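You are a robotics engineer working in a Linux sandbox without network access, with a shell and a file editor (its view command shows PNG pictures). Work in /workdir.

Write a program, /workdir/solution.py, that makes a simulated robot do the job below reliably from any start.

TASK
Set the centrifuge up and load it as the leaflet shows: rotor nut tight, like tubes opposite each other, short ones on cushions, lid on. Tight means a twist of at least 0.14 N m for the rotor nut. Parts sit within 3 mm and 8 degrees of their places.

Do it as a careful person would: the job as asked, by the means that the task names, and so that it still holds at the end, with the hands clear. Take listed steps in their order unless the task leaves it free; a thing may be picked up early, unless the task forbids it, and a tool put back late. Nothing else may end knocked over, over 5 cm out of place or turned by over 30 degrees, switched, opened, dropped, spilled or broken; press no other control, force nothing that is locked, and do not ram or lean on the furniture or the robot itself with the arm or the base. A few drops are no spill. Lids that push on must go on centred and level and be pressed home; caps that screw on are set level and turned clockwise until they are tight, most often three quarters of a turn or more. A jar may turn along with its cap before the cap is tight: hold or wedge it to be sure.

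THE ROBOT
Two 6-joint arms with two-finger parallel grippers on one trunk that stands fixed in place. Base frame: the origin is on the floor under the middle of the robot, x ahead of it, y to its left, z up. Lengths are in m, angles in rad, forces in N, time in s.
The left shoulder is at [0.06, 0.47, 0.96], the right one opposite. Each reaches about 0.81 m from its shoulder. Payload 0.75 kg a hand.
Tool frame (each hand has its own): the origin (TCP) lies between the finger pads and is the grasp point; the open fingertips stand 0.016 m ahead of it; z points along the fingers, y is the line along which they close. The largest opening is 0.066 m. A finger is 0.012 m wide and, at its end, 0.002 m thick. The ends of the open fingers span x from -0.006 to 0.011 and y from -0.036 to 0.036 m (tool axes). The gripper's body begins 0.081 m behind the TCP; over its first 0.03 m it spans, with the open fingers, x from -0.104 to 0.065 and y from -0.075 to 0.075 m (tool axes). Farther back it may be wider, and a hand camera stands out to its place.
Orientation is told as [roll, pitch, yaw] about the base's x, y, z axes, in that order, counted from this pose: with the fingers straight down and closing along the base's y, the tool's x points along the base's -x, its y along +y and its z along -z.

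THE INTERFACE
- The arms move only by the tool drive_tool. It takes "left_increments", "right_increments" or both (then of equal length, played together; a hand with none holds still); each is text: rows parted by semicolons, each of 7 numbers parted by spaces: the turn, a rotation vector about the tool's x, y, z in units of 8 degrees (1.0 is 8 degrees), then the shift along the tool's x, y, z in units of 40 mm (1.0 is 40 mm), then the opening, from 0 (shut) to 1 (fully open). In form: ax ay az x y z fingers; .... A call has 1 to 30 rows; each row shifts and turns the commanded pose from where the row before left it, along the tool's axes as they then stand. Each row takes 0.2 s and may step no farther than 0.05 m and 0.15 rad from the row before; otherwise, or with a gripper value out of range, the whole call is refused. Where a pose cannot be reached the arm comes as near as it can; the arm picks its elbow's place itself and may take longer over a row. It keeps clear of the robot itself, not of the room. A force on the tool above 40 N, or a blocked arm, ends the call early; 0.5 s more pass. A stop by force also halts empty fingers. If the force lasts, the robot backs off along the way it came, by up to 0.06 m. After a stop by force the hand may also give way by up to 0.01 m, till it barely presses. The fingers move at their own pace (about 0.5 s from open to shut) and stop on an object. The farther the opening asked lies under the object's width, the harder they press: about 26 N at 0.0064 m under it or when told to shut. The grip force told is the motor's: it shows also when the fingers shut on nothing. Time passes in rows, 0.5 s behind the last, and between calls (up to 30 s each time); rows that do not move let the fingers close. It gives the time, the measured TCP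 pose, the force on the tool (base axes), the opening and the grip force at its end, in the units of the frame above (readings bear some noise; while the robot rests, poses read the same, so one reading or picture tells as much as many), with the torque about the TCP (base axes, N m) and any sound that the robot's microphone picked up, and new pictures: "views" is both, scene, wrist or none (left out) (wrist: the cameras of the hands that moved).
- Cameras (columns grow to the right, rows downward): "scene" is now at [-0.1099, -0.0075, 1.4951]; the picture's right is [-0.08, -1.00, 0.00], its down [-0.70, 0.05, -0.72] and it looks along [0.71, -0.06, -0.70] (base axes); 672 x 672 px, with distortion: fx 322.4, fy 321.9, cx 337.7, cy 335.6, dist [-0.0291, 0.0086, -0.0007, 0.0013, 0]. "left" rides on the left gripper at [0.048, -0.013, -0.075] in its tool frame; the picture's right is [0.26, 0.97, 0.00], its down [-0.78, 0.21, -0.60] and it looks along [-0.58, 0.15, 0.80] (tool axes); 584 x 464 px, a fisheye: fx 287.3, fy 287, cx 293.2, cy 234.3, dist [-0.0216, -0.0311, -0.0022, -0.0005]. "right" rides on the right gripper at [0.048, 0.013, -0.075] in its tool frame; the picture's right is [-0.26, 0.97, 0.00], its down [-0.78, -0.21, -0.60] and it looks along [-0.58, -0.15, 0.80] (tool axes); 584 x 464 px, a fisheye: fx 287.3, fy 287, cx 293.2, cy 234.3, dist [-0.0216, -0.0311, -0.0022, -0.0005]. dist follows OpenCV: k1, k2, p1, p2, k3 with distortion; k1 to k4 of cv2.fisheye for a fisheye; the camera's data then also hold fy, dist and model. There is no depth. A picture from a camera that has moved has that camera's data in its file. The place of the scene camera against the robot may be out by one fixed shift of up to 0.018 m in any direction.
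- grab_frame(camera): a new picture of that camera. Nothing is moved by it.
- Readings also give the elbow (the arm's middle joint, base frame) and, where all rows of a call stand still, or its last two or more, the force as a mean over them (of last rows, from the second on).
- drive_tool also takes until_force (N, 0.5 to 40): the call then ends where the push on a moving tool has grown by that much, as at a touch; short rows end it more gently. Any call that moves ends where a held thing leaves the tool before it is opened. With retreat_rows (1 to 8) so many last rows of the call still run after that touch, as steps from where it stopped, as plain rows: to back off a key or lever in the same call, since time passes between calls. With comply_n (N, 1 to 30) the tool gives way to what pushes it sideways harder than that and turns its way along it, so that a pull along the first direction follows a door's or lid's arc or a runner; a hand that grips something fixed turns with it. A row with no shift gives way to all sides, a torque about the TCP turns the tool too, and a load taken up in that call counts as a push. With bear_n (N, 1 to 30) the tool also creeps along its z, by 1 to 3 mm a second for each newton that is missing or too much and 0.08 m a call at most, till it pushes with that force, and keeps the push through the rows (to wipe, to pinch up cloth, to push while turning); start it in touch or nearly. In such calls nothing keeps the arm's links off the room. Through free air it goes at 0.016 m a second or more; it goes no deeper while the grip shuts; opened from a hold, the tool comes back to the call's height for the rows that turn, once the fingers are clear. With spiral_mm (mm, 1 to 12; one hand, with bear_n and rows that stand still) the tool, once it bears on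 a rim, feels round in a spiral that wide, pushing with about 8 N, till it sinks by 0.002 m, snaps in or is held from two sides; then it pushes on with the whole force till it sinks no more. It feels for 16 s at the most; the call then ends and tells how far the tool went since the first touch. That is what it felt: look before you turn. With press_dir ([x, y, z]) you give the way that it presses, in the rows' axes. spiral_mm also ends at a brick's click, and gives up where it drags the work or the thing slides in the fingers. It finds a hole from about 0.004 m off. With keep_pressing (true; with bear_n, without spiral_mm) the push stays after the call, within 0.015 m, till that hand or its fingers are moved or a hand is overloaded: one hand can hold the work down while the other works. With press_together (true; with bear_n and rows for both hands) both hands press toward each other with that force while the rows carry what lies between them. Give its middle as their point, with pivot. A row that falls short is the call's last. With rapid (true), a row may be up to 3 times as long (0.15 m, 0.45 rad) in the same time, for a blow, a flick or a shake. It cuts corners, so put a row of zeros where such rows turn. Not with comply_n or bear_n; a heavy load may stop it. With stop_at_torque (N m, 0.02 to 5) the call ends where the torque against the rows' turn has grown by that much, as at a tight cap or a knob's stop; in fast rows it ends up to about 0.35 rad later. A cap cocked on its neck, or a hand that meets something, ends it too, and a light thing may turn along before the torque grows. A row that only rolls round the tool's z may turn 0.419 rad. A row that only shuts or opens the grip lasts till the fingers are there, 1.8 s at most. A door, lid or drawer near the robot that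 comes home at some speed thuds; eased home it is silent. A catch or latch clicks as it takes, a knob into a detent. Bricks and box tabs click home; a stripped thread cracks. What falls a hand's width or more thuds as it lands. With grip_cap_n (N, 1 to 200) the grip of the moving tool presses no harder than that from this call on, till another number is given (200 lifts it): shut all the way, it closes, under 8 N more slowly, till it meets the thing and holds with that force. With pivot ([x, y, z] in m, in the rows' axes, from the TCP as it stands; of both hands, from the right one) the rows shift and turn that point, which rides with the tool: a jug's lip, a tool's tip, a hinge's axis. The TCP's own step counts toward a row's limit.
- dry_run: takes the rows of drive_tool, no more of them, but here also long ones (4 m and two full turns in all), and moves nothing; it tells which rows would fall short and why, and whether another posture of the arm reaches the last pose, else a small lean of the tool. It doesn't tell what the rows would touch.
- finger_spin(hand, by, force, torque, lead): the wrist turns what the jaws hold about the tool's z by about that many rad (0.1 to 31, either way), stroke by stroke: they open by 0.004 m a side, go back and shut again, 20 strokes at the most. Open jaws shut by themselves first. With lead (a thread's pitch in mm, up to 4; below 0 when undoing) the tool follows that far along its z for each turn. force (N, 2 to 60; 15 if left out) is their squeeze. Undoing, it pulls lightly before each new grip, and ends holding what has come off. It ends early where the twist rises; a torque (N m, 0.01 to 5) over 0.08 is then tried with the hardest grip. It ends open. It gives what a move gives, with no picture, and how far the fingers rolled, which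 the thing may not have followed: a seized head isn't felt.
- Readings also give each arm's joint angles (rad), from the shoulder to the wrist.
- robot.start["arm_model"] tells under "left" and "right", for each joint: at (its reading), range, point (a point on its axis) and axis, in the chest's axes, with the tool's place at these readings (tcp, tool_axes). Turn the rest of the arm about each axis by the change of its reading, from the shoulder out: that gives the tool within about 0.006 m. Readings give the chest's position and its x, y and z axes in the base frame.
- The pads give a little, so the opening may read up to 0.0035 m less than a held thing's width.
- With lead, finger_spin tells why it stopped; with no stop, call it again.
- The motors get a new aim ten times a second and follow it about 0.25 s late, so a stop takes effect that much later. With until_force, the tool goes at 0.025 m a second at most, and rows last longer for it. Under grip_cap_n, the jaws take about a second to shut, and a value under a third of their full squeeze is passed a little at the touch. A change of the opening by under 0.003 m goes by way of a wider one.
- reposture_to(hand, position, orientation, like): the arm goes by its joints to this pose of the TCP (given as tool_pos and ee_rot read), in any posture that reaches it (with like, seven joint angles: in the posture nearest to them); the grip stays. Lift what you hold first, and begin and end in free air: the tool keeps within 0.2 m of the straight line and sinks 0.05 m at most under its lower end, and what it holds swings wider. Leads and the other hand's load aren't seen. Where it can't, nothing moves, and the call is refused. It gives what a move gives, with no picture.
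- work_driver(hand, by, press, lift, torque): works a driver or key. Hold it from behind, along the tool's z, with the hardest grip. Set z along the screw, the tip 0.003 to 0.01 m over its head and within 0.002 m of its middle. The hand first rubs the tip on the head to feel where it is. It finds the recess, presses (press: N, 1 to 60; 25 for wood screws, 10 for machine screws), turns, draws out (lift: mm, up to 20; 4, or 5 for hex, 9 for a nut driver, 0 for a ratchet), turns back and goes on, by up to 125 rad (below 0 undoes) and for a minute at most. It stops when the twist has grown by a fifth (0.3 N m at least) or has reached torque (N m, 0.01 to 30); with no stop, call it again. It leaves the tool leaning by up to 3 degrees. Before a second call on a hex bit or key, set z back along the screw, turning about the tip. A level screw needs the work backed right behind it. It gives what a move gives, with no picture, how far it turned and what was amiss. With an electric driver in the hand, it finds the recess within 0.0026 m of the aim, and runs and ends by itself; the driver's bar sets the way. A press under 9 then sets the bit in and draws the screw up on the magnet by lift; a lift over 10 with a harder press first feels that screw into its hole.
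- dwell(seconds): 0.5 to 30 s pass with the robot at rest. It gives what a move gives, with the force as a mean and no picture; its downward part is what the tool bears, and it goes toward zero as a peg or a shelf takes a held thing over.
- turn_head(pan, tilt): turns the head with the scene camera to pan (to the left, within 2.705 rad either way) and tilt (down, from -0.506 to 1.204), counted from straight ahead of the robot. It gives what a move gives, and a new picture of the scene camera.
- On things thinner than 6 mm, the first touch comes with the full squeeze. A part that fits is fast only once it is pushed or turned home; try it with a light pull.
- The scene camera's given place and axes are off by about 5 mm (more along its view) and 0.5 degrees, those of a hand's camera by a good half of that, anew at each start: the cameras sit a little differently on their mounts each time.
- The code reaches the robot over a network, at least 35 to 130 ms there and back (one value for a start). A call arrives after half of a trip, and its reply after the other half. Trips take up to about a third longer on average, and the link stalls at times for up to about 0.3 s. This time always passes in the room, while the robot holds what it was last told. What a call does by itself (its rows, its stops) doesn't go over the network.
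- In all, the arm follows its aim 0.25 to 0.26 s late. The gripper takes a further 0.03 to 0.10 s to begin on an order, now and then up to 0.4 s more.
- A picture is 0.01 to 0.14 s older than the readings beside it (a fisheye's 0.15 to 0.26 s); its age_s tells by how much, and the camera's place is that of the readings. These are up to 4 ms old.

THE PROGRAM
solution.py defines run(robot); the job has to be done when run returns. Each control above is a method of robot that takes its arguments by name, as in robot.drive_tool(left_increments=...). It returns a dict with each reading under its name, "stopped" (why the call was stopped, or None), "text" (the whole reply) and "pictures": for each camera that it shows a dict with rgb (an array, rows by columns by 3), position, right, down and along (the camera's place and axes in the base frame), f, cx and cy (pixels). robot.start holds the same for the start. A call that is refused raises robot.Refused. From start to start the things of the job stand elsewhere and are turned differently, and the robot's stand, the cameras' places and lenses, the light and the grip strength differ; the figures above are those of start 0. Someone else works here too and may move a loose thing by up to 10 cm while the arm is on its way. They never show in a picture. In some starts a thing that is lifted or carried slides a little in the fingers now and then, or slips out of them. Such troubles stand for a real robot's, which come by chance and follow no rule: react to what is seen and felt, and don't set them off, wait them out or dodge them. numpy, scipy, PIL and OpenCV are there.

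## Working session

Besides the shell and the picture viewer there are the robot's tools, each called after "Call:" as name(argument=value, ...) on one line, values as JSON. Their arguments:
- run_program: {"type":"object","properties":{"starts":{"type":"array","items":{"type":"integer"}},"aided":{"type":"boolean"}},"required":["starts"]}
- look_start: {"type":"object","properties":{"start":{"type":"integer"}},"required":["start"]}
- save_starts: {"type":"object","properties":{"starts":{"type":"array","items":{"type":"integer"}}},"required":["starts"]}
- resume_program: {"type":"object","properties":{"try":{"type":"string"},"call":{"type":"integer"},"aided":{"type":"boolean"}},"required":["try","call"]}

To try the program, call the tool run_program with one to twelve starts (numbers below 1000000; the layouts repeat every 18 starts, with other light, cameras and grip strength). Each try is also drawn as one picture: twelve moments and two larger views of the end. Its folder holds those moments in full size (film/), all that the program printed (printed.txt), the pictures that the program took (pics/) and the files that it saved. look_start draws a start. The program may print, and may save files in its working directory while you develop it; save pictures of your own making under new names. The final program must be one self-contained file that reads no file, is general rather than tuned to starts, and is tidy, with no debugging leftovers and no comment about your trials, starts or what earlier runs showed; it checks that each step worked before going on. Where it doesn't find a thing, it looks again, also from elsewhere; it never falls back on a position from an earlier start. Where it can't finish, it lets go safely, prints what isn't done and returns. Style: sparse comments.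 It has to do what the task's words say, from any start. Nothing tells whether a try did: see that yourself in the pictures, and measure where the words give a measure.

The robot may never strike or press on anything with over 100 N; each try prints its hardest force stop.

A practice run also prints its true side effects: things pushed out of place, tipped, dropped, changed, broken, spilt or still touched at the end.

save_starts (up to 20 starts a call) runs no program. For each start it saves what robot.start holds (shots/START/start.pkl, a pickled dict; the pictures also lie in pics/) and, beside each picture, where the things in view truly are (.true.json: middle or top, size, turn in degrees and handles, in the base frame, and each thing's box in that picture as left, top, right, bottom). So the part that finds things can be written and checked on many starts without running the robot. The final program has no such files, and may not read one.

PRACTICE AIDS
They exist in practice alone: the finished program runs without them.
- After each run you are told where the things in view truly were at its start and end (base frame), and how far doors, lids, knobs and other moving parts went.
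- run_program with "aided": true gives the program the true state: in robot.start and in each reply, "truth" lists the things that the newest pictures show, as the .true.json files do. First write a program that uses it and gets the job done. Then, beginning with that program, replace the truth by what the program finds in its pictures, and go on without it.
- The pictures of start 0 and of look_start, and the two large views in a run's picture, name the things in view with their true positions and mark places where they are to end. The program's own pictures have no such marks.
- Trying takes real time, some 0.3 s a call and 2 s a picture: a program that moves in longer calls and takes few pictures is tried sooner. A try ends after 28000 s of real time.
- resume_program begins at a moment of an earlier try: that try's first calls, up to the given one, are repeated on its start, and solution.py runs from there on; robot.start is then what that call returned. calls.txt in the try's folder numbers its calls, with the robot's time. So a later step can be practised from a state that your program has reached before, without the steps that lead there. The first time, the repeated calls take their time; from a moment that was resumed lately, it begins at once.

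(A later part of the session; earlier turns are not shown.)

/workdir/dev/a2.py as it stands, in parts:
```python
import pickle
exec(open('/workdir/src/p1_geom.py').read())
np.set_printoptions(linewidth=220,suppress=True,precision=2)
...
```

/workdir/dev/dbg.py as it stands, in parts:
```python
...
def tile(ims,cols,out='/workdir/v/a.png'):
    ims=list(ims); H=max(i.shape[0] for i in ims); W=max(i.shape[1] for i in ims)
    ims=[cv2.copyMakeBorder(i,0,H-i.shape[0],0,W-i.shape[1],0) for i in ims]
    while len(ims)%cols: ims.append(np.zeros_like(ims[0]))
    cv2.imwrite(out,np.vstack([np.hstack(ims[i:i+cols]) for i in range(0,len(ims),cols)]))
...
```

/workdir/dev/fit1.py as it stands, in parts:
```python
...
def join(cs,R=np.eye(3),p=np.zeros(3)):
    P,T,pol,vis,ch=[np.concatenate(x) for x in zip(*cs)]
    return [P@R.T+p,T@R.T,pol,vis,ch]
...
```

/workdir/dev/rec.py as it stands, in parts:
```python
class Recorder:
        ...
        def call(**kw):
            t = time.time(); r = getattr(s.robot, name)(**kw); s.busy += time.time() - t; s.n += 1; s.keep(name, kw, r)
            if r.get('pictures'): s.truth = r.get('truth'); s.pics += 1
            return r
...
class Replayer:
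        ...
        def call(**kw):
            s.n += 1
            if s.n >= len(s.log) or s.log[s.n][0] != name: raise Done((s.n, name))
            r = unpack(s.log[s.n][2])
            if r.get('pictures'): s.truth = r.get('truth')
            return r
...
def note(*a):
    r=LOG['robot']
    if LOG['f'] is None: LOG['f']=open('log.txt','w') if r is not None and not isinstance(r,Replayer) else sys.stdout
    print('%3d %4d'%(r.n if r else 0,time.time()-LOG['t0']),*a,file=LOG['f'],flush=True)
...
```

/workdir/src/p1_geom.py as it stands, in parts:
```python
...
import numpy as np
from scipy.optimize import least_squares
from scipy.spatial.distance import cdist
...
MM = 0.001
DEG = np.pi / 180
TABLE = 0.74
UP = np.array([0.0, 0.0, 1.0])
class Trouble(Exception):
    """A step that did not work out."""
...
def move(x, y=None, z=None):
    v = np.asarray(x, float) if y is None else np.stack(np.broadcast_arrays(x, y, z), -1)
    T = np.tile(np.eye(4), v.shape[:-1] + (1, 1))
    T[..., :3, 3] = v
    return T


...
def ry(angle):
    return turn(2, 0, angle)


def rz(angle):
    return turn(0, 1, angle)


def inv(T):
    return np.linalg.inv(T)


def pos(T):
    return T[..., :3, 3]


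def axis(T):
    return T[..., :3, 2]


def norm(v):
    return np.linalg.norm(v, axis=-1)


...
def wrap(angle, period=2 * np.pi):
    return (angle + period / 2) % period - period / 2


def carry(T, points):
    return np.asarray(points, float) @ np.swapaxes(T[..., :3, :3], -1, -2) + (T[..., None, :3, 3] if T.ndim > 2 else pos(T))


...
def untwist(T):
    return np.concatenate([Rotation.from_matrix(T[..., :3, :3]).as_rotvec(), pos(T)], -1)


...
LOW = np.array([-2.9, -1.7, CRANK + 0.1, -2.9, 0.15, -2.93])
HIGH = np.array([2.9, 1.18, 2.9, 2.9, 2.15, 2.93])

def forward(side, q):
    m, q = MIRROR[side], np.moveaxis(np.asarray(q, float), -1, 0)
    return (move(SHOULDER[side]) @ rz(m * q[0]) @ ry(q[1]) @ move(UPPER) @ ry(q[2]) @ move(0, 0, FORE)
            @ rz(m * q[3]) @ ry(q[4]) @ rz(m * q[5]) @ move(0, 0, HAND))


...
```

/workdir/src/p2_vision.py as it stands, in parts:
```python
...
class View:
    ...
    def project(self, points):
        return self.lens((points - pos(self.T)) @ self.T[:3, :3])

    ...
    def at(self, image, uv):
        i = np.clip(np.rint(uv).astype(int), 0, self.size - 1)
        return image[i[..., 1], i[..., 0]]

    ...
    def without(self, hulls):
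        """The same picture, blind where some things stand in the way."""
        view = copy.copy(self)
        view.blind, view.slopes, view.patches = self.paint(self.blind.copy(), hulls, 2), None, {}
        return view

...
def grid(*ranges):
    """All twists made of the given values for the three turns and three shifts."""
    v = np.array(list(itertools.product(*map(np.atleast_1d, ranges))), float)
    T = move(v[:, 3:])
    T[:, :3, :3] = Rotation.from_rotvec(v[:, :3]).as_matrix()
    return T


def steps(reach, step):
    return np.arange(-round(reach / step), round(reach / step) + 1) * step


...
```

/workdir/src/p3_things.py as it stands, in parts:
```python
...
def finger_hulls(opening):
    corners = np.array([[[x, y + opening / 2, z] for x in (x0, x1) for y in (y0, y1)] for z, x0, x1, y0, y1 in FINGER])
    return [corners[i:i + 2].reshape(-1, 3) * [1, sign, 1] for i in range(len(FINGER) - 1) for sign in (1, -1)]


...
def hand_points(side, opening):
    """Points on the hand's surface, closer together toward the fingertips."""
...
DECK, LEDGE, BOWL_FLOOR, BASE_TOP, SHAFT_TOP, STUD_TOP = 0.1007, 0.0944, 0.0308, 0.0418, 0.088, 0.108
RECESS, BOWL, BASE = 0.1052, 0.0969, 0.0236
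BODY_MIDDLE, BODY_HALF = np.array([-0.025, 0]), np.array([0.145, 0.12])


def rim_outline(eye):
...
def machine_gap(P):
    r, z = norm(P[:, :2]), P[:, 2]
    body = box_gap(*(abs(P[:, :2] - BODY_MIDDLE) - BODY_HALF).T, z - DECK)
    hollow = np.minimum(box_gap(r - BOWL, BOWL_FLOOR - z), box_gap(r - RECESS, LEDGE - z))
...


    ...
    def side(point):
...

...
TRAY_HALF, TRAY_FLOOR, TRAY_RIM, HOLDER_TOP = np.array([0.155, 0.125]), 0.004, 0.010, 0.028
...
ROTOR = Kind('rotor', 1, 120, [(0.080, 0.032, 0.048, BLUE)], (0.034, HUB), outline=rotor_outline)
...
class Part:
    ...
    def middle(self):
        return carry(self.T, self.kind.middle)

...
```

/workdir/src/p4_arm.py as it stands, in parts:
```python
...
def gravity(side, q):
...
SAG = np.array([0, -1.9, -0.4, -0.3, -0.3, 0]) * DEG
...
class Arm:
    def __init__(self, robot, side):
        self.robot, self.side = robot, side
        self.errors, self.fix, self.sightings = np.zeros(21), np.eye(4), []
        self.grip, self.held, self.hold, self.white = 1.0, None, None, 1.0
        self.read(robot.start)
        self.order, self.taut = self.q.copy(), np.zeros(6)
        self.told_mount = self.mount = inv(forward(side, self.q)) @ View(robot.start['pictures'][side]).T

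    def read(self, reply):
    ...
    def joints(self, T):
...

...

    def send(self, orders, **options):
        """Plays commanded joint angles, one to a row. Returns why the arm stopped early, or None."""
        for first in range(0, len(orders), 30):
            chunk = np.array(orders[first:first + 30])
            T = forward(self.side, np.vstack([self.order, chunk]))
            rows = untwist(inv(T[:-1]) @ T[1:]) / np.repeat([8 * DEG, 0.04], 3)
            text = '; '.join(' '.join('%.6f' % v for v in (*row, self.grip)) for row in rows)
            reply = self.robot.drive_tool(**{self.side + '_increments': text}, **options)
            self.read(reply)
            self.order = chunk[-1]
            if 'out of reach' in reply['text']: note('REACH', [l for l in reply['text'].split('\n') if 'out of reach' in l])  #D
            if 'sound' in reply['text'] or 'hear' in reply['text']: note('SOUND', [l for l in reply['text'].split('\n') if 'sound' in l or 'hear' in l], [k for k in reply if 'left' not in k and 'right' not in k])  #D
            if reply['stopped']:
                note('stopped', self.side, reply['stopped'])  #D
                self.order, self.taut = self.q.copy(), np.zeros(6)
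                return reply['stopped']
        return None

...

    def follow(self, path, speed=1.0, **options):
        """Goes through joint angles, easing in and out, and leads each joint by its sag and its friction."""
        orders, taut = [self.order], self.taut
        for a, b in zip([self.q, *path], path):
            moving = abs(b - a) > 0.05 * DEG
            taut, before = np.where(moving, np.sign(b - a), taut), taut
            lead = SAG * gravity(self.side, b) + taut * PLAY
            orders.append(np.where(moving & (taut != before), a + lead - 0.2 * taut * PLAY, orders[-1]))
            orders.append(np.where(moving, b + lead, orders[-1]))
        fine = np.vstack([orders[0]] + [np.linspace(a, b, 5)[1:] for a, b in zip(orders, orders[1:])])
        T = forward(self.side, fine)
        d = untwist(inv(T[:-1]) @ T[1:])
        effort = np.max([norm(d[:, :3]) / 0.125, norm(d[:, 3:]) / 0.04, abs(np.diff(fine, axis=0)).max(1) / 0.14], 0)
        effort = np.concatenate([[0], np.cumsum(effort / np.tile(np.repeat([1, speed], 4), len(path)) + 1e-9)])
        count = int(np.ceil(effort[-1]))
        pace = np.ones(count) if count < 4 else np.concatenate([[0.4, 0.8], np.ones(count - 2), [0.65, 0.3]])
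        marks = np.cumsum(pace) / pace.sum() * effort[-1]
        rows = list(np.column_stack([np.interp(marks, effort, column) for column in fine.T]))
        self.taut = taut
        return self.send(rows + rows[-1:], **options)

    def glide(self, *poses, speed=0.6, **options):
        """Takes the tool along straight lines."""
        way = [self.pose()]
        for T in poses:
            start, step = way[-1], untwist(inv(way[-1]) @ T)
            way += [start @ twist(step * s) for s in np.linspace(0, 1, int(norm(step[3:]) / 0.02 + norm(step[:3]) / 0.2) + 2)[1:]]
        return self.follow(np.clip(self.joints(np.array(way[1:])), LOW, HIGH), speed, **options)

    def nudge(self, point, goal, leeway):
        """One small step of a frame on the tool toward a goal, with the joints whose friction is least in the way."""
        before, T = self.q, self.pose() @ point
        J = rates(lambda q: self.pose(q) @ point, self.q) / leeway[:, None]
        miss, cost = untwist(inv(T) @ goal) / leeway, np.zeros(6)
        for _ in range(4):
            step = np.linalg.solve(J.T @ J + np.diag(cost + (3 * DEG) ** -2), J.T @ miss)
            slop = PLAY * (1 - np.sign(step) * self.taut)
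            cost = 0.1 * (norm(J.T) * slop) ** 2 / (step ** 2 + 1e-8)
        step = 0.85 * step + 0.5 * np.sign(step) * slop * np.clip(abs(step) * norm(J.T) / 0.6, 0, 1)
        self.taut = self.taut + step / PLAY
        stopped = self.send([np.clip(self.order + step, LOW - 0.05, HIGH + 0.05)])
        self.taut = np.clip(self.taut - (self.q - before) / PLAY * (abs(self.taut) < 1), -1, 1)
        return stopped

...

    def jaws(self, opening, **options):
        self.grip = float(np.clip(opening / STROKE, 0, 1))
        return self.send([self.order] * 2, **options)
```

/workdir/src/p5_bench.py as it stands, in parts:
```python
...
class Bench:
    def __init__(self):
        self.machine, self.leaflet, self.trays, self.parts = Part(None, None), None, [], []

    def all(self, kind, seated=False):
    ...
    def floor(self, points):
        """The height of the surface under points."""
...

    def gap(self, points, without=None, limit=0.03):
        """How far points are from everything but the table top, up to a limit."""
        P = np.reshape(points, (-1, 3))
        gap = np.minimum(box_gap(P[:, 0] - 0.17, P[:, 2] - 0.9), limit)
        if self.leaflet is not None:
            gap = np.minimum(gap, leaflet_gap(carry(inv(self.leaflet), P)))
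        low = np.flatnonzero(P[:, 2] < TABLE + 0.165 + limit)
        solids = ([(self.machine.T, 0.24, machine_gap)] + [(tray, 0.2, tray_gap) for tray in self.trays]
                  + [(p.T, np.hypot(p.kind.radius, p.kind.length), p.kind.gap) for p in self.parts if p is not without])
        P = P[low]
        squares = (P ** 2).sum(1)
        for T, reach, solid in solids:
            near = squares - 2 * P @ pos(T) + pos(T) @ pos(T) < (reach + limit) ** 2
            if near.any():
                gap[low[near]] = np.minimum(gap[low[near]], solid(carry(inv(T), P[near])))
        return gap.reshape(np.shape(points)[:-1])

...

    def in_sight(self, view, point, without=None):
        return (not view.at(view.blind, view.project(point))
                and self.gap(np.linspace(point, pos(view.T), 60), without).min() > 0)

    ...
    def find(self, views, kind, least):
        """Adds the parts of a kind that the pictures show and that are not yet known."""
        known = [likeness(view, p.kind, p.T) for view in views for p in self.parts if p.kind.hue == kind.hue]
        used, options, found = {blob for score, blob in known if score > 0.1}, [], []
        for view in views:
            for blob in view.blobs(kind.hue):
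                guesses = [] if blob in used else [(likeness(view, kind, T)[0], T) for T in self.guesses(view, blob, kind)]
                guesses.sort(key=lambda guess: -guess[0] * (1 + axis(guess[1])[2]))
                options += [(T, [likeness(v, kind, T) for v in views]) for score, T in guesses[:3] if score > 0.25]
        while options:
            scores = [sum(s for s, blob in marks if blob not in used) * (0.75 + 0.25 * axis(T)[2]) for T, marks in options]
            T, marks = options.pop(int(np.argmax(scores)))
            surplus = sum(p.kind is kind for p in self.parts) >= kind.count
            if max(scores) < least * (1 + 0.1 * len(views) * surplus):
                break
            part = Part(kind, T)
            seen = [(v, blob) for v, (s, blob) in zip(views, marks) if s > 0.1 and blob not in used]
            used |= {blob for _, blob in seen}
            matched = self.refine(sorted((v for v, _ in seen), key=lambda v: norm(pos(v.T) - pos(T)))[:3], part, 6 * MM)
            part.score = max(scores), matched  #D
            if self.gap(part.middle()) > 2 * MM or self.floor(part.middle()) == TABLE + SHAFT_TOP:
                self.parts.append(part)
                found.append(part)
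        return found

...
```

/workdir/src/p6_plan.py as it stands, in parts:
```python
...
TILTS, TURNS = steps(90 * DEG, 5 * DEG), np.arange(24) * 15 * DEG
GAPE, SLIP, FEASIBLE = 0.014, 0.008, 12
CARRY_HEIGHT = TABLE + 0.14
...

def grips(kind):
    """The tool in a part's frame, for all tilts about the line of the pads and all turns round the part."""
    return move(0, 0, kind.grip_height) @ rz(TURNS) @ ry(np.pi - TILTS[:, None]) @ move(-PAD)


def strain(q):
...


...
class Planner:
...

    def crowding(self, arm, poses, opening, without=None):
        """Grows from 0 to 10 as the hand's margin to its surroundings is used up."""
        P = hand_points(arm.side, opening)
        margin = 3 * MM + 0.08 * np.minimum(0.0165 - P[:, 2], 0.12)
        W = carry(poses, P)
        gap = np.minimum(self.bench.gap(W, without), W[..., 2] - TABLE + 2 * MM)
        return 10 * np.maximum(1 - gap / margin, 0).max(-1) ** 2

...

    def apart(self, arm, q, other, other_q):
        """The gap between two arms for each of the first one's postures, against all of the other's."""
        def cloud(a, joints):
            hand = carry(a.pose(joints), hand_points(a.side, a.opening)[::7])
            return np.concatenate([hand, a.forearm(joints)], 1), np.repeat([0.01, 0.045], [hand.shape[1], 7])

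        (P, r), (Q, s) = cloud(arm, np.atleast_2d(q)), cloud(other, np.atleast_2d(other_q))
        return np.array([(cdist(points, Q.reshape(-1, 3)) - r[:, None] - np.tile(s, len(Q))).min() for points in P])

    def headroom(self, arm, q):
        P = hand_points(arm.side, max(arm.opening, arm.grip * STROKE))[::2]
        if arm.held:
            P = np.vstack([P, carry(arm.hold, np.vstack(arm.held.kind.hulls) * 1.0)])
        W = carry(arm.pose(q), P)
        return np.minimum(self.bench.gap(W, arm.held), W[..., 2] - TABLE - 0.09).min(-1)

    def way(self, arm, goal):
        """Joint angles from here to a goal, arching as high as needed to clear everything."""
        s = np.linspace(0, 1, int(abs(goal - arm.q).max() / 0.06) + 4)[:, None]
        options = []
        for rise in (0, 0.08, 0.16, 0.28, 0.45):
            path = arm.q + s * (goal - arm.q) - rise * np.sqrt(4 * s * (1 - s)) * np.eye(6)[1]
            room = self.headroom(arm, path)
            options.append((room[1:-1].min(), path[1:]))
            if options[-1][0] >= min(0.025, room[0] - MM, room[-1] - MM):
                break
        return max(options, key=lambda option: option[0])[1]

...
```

```bash
cd /workdir; cp -r src src_old1; python3 - <<'EOF'
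import re
def sub(path, old, new, count=1):
    s=open(path).read()
    assert s.count(old)>=1, (path, old)
    open(path,'w').write(s.replace(old,new,count))
sub('src/p1_geom.py','from scipy.optimize import least_squares','from scipy.optimize import least_squares, linear_sum_assignment')
sub('src/p1_geom.py','HIGH = np.array([2.9, 1.18,','HIGH = np.array([2.9, 1.19,')
p='src/p4_arm.py'
s=open(p).read()
a=s.index('    def send(self, orders'); b=s.index('    def follow(self')
s=s[:a]+'''    def call(self, control, **arguments):
        reply = getattr(self.robot, control)(**arguments)
        self.read(reply)
        self.twin.read(reply)
        return reply

    def drive(self, rows, **options):
        """Plays rows of turns and shifts. Returns why the arm stopped early, or None."""
        text = '; '.join(' '.join('%.6f' % v for v in (*row / np.repeat([8 * DEG, 0.04], 3), self.grip)) for row in rows)
        reply = self.call('drive_tool', **{self.side + '_increments': text}, **options)
        stopped = reply['stopped'] or ('out of reach' if 'out of reach' in reply['text'] else None)
        if stopped or 'sound' in reply['text'] or 'bear_n' in options: note('TEXT', self.side, stopped, [l for l in reply['text'].split('\\n') if not l.startswith(('left', 'right', 'chest', 'head', 'clock'))], self.force)  #D
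        if stopped or 'bear_n' in options:
            for arm in (self, self.twin):
                arm.reposture(arm.q)
        if self.held and self.opening < self.held.kind.grip_radius:
            raise Trouble('the %s slipped out of the fingers' % self.held.kind.name)
        return stopped

    def send(self, orders):
        """Plays commanded joint angles, one to a row."""
        for first in range(0, len(orders), 30):
            T = forward(self.side, np.vstack([self.order, *orders[first:first + 30]]))
            rows = untwist(inv(T[:-1]) @ T[1:])
            self.order = orders[first:first + 30][-1]
            stopped = self.drive(rows, rapid=bool((norm(rows[:, :3]) > 0.145).any() or (norm(rows[:, 3:]) > 0.048).any()))
            if stopped:
                return stopped
        return None

    def reposture(self, q):
        """Gives the arm its command outright, as is needed after a stop."""
        self.order, self.taut = q + SAG * gravity(self.side, q), np.sign(q - self.q)
        T = forward(self.side, self.order) @ ry(np.pi)
        try:
            self.call('reposture_to', hand=self.side, position=pos(T).tolist(), like=np.insert(q, 2, 0).tolist(),
                      orientation=Rotation.from_matrix(T[:3, :3]).as_euler('xyz').tolist())
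        except self.robot.Refused as refusal:
            print('The %s arm kept its command: %s' % (self.side, refusal))
            self.order = self.q.copy()

    def slacken(self):
        self.taut = np.zeros(6)
        self.send([self.q + SAG * gravity(self.side, self.q)])

    def bear(self, direction, force, **options):
        self.drive(np.zeros((1 if options else 15, 6)), bear_n=force, press_dir=(direction @ self.pose()[:3, :3]).tolist(), **options)

'''+s[b:]
s=s.replace('def follow(self, path, speed=1.0, **options):','def follow(self, path, speed=1.0):').replace('return self.send(rows + rows[-1:], **options)','return self.send(rows + rows[-1:])')
s=s.replace('def glide(self, *poses, speed=0.6, **options):','def glide(self, *poses, speed=0.6):').replace('LOW, HIGH), speed, **options)','LOW, HIGH), speed)')
s=s.replace('''        stopped = self.send([np.clip(self.order + step, LOW - 0.05, HIGH + 0.05)])''','''        stopped = self.send([np.clip(self.order + step, LOW - 0.03, HIGH + 0.03)])''')
s=s.replace('''    def jaws(self, opening, **options):''','''    def jaws(self, opening):''').replace('return self.send([self.order] * 2, **options)','return self.send([self.order] * 2)')
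s=s.replace('''        self.robot, self.side = robot, side
''','''        self.robot, self.side, self.twin = robot, side, None
''')
open(p,'w').write(s)

p='src/p5_bench.py'
sub(p,"self.machine, self.leaflet, self.trays, self.parts = Part(None, None), None, [], []","self.machine, self.leaflet, self.trays, self.parts = Part(None, None), None, [], []\n        self.missed = []")
sub(p,"def gap(self, points, without=None, limit=0.03):","def gap(self, points, without=(), limit=0.03):")
sub(p,"for p in self.parts if p is not without])","for p in self.parts if p not in without])")
sub(p,"def in_sight(self, view, point, without=None):\n        return (not view.at(view.blind, view.project(point))\n                and self.gap(np.linspace(point, pos(view.T), 60), without).min() > 0)",
"""def in_sight(self, view, part):
        return (not view.at(view.blind, view.project(part.middle()))
                and self.gap(np.linspace(part.middle(), pos(view.T), 60), [part]).min() > 0)

    def unhidden(self, view, part):
        \"\"\"A picture without the places where other things stand in front of a part.\"\"\"
        def away(thing):
            return norm(thing.middle() - pos(view.T))

        hulls = [hull for p in self.parts if p is not part and p.kind.radius < 0.05 and away(p) < away(part) for hull in p.hulls()]
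        if machine_gap(carry(inv(self.machine.T), np.linspace(pos(part.T), pos(view.T), 40))).min() < 0 and not self.aboard(part):
            hulls.append(carry(self.machine.T, BODY_CORNERS))
        return view.without(hulls)

    def aboard(self, part):
        return self.floor(part.middle()) > TABLE + TRAY_RIM

    def forget(self, part):
        self.parts.remove(part)
        self.missed.append(part)""")
sub(p,"""            if self.gap(part.middle()) > 2 * MM or self.floor(part.middle()) == TABLE + SHAFT_TOP:
""","""            misled = sum(p.kind is kind and norm(p.middle() - part.middle()) < 0.012 for p in self.missed)
            if misled < 3 and (self.gap(part.middle()) > 2 * MM or self.floor(part.middle()) == TABLE + SHAFT_TOP):
""")
sub('src/p3_things.py',"BODY_MIDDLE, BODY_HALF = np.array([-0.025, 0]), np.array([0.145, 0.12])\n","BODY_MIDDLE, BODY_HALF = np.array([-0.025, 0]), np.array([0.145, 0.12])\nBODY_CORNERS = np.array(list(itertools.product(*zip(BODY_MIDDLE - BODY_HALF, BODY_MIDDLE + BODY_HALF), (0, DECK))))\n")

p='src/p6_plan.py'
s=open(p).read()
a=s.index('GAPE, SLIP, FEASIBLE'); b=s.index('def grips(kind)')
s=s[:a]+'''AWKWARD = (TILTS[:, None] / DEG / 50) ** 2 + (TILTS[:, None] < -0.1)
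EASY, HOPELESS = 5, 45
GAPE, CARRY_HEIGHT = 0.010, TABLE + 0.14


class Seat:
    """A part's place on a host. Heights count up its axis: the rims that it passes on its way in, where it is let go,
    and how far in it must have got by then. Seated, it is out of sight up to sunk."""

    def __init__(self, kind, host, local, rims, release, enough, sunk=0.0, gape=0.008):
        self.kind, self.host, self.local, self.part = kind, host, local, None
        self.rims, self.release, self.enough, self.sunk, self.gape = rims, release, enough, sunk, gape

    def pose(self, height=0.0):
        return self.host.T @ self.local @ move(0, 0, height)

    def offset(self, part):
        return pos(inv(self.pose()) @ part.T)

    def showing(self, height):
        def outline(eye):
            E = self.kind.outline(eye)
            return E[E[:, 2] + height > self.sunk - MM] if self.sunk else E
        return outline


class Stopover(Seat):
    """A place to stand a part on for a while."""

    def __init__(self, kind, point):
        super().__init__(kind, Part(None, move(point)), np.eye(4), (0.0,), -0.008, 0.007, gape=0.022)


'''+s[b:]
a=s.index('    def crowding(self'); b=s.index('    def apart(self')
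s=s[:a]+'''    def crowding(self, arm, poses, opening, without):
        """Grows from 0 to 10 as the hand's margin to its surroundings is used up."""
        P = hand_points(arm.side, opening)
        margin = 3 * MM + 0.08 * np.minimum(0.0165 - P[:, 2], 0.12)
        W = carry(poses, P)
        gap = np.minimum(self.bench.gap(W, without, 0.013), W[..., 2] - TABLE + 2 * MM)
        return 10 * np.maximum(1 - gap / margin, 0).max(-1) ** 2

    def cost(self, arm, stages, opening, without=(), extra=0.0):
        cost = np.max([strain(arm.joints(T)) for T in stages], 0) + extra
        for T in stages:
            hopeful = cost < HOPELESS
            if hopeful.any():
                cost[hopeful] += self.crowding(arm, T[hopeful], opening, without)
        return cost

    def grasps(self, part):
        T = part.T @ grips(part.kind)
        tips = carry(T, finger_hulls(2 * part.kind.grip_radius + GAPE)[0][:4])[..., 2].min(-1)
        return move(0, 0, np.clip(self.bench.floor(part.middle()) + 2 * MM - tips, 0, 4 * MM)) @ T

    def pick_costs(self, arm, part, without=()):
        T = self.grasps(part)
        extra = (0.3 * strain(arm.joints(move(0, 0, 0.06) @ T)) + np.where(axis(T)[..., 2] < -0.2, 0, np.inf)
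                 + 30 * np.maximum(abs(T[..., 2, 1]) - abs(axis(part.T)[2]) * 0.2, 0) ** 2)
        if part.kind is ROTOR:
            extra[:, abs(wrap(TURNS + 90 * DEG, 60 * DEG)) > DEG] = np.inf
        return self.cost(arm, [T], 2 * part.kind.grip_radius + GAPE, [part, *without], extra)

    def hold_costs(self, arm, seat, holds, without):
        stages = [seat.pose(height) @ holds for height in (max(seat.release, 0), seat.rims[0] + 0.02)]
        return self.cost(arm, stages, 2 * seat.kind.grip_radius + seat.gape, without, np.where(axis(stages[0])[..., 2] < -0.2, 0, np.inf))

    def put_costs(self, arm, seat, without):
        """What each grip will cost at a seat, where the part may be turned about its axis."""
        period = 4 if seat.kind is ROTOR else 1
        cost = self.hold_costs(arm, seat, grips(seat.kind), without).reshape(len(TILTS), -1, period).min(1)
        return np.tile(cost, len(TURNS) // period) + AWKWARD

    def grip(self, arm, part, seat):
        """The cost and the tool pose of the best grip that takes a part to a seat."""
        T = self.grasps(part)
        cost = self.pick_costs(arm, part) + self.put_costs(arm, seat, [part])
        best = np.unravel_index(np.argmin(cost + 0.05 * abs(arm.joints(T) - arm.q).sum(-1)), cost.shape)
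        return cost[best], T[best]

    def spin(self, arm, seat):
        """The cost and the turn about its axis with which the held part is best put in its seat."""
        spins = rz(TURNS[::4] if seat.kind is ROTOR else TURNS)
        cost = self.hold_costs(arm, seat, spins @ inv(arm.hold), [arm.held])
        best = np.argmin(cost + 0.05 * abs(arm.joints(seat.pose() @ spins @ inv(arm.hold)) - arm.q).sum(-1))
        return cost[best], spins[best]

    def stopovers(self, part, deck=True):
        """Free places on the table, on the trays and on the corners of the centrifuge."""
        bench, M = self.bench, self.bench.machine.T
        P = pos(grid(0, 0, 0, np.arange(0.29, 0.66, 0.02), steps(0.54, 0.02), 0))
        P = P[(abs(P[:, 1] - M[1, 3]) > np.where(P[:, 0] > M[0, 3], 0.25, 0.17)) & (norm(P - part.middle() * [1, 1, 0]) > 0.13)]
        P[:, 2] = bench.floor(P)
        room, points = bench.gap(P + 0.008 * UP, [part], 0.1) - 0.05 * abs(P[:, 1]), []
        while len(points) < 8 and room.max() > part.kind.radius:
            points.append(P[room.argmax()])
            room[norm(P - points[-1]) < 0.1] = 0
        if deck and part.kind.radius < 0.02:
            corners = carry(M, [[x, y, DECK] for x in (-0.094, 0.094) for y in (-0.094, 0.094)])
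            points += list(corners[bench.gap(corners + 0.022 * UP, [part]) > 0.02])
        return [Stopover(part.kind, point) for point in points]

    def relay(self, arms, part, onward=None, deck=True):
        """The cost, arm, part and place of the best move to somewhere from which a part is handier."""
        picks, options = {arm: self.pick_costs(arm, part) for arm in arms}, [(np.inf, None, part, None)]
        for place in self.stopovers(part, deck):
            there = Part(part.kind, place.pose())
            for arm in (a for a in arms if picks[a].min() < min(options, key=first)[0]):
                now = (picks[arm] + self.put_costs(arm, place, [part])).min()
                if now < min(options, key=first)[0]:
                    later = min((self.pick_costs(a, there, [part]) + (onward[a] if onward else AWKWARD)).min() for a in arms)
                    options.append((max(now, later) + 0.2 * min(now, later), arm, part, place))
        return min(options, key=first)

    def clearing(self, arms, part):
        """The best move of a neighbour that is in the way of taking a part."""
        near = [p for p in self.bench.parts if not p.seated and p is not part and norm(p.middle() - part.middle()) < 0.16]
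        tables = {arm: self.pick_costs(arm, part, near) + AWKWARD + 0.02 * np.minimum(self.pick_costs(arm, part), 99) for arm in arms}
        arm = min(arms, key=lambda a: tables[a].min())
        T = self.grasps(part).reshape(-1, 4, 4)[tables[arm].argmin()]
        hand = carry(T, hand_points(arm.side, 2 * part.kind.grip_radius + GAPE))
        gap, blocker = min([(p.kind.gap(carry(inv(p.T), hand)).min(), p) for p in near] + [(0.01, None)], key=first)
        if blocker is None:
            return np.inf, None, part, None
        cost, *rest = self.relay(arms, blocker, deck=False)
        return max(cost, tables[arm].min()), *rest

    def next_move(self, arms, seats):
        """The arm, part and place of the easiest move that brings the filling of some seats nearer."""
        parts = [p for p in self.bench.parts if not p.seated and any(p.kind is seat.kind for seat in seats)]
        picks = {(arm, part): self.pick_costs(arm, part) for arm in arms for part in parts}
        puts = {(arm, seat): self.put_costs(arm, seat, parts) for arm in arms for seat in seats}
        costs = np.array([[[(picks[arm, part] + puts[arm, seat]).min() if part.kind is seat.kind else np.inf
                            for arm in arms] for seat in seats] for part in parts])
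        match = [[part.kind is not seat.kind for seat in seats] for part in parts]
        pairs = zip(*linear_sum_assignment(np.minimum(costs.min(2), 15) + 100 * np.array(match)))
        i, j = min(((i, j) for i, j in pairs if not match[i][j]), key=lambda pair: costs[pair].min())
        options = [(costs[i, j].min(), arms[costs[i, j].argmin()], parts[i], seats[j])]
        if options[0][0] > EASY:
            cost, *rest = self.relay(arms, parts[i], {arm: puts[arm, seats[j]] for arm in arms})
            options.append((cost + 3, *rest))
        if min(options, key=first)[0] > EASY + 3:
            cost, *rest = self.clearing(arms, parts[i])
            options.append((cost + 5, *rest))
        note('options', parts[i].kind.name, pos(parts[i].T).round(3), [(round(o[0], 1), o[1] and o[1].side[0], o[2].kind.name, o[3] and pos(o[3].pose()).round(3).tolist()) for o in options])  #D
        cost, *best = min(options, key=first)
        if cost > HOPELESS:
            raise Trouble('no hand can get at the %s' % parts[i].kind.name)
        return best

    def room_needed(self, arms):
        """How far the centrifuge must come forward for a hand to get at each part behind it."""
        bench, M = self.bench, self.bench.machine.T
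        most = carry(M, BODY_CORNERS)[:, 0].min() - 0.19
        shifts = [shift for shift in (0, 0.02, 0.038, 0.055, 0.07, 0.085, 0.1) if shift < most + 0.005]
        shut_in = [p for p in bench.parts if p.middle()[0] > M[0, 3] + 0.05 and abs(p.middle()[1] - M[1, 3]) < 0.25]
        costs = {part: [] for part in shut_in}
        for shift in shifts:
            bench.machine.T = move(-shift, 0, 0) @ M
            if min(machine_gap(carry(inv(bench.machine.T), [p.middle() for p in bench.parts]))) < 0.02 * (shift > 0):
                break
            for part in (p for p in shut_in if min(costs[p], default=np.inf) > EASY - 1):
                costs[part].append(min((self.pick_costs(arm, part, bench.parts) + AWKWARD).min() for arm in arms))
        bench.machine.T = M
        note('room', [(p.kind.name, np.round(c, 1).tolist()) for p, c in costs.items() if len(c) > 1])  #D
        return {part: shifts[np.argmin(np.array(c) + np.array(shifts[:len(c)]) * 50)] for part, c in costs.items() if c and c[0] > EASY + 1}

'''+s[b:]
s=s.replace("np.minimum(self.bench.gap(W, arm.held), W","np.minimum(self.bench.gap(W, [arm.held]), W").replace("np.vstack(arm.held.kind.hulls) * 1.0)","np.vstack(arm.held.kind.hulls))")
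s=s.replace("return max(options, key=lambda option: option[0])[1]","return max(options, key=first)[1]")
s=s.replace('''def grips(kind):''','''def first(option):
    return option[0]


def grips(kind):''')
open(p,'w').write(s)
EOF
sed -i 's/for first in range(0, len(orders), 30):/for i in range(0, len(orders), 30):/; s/orders\[first:first + 30\]/orders[i:i + 30]/g' src/p4_arm.py; grep -n "orders\[i" src/p4_arm.py
```

```text
112:            T = forward(self.side, np.vstack([self.order, *orders[i:i + 30]]))
114:            self.order = orders[i:i + 30][-1]
```

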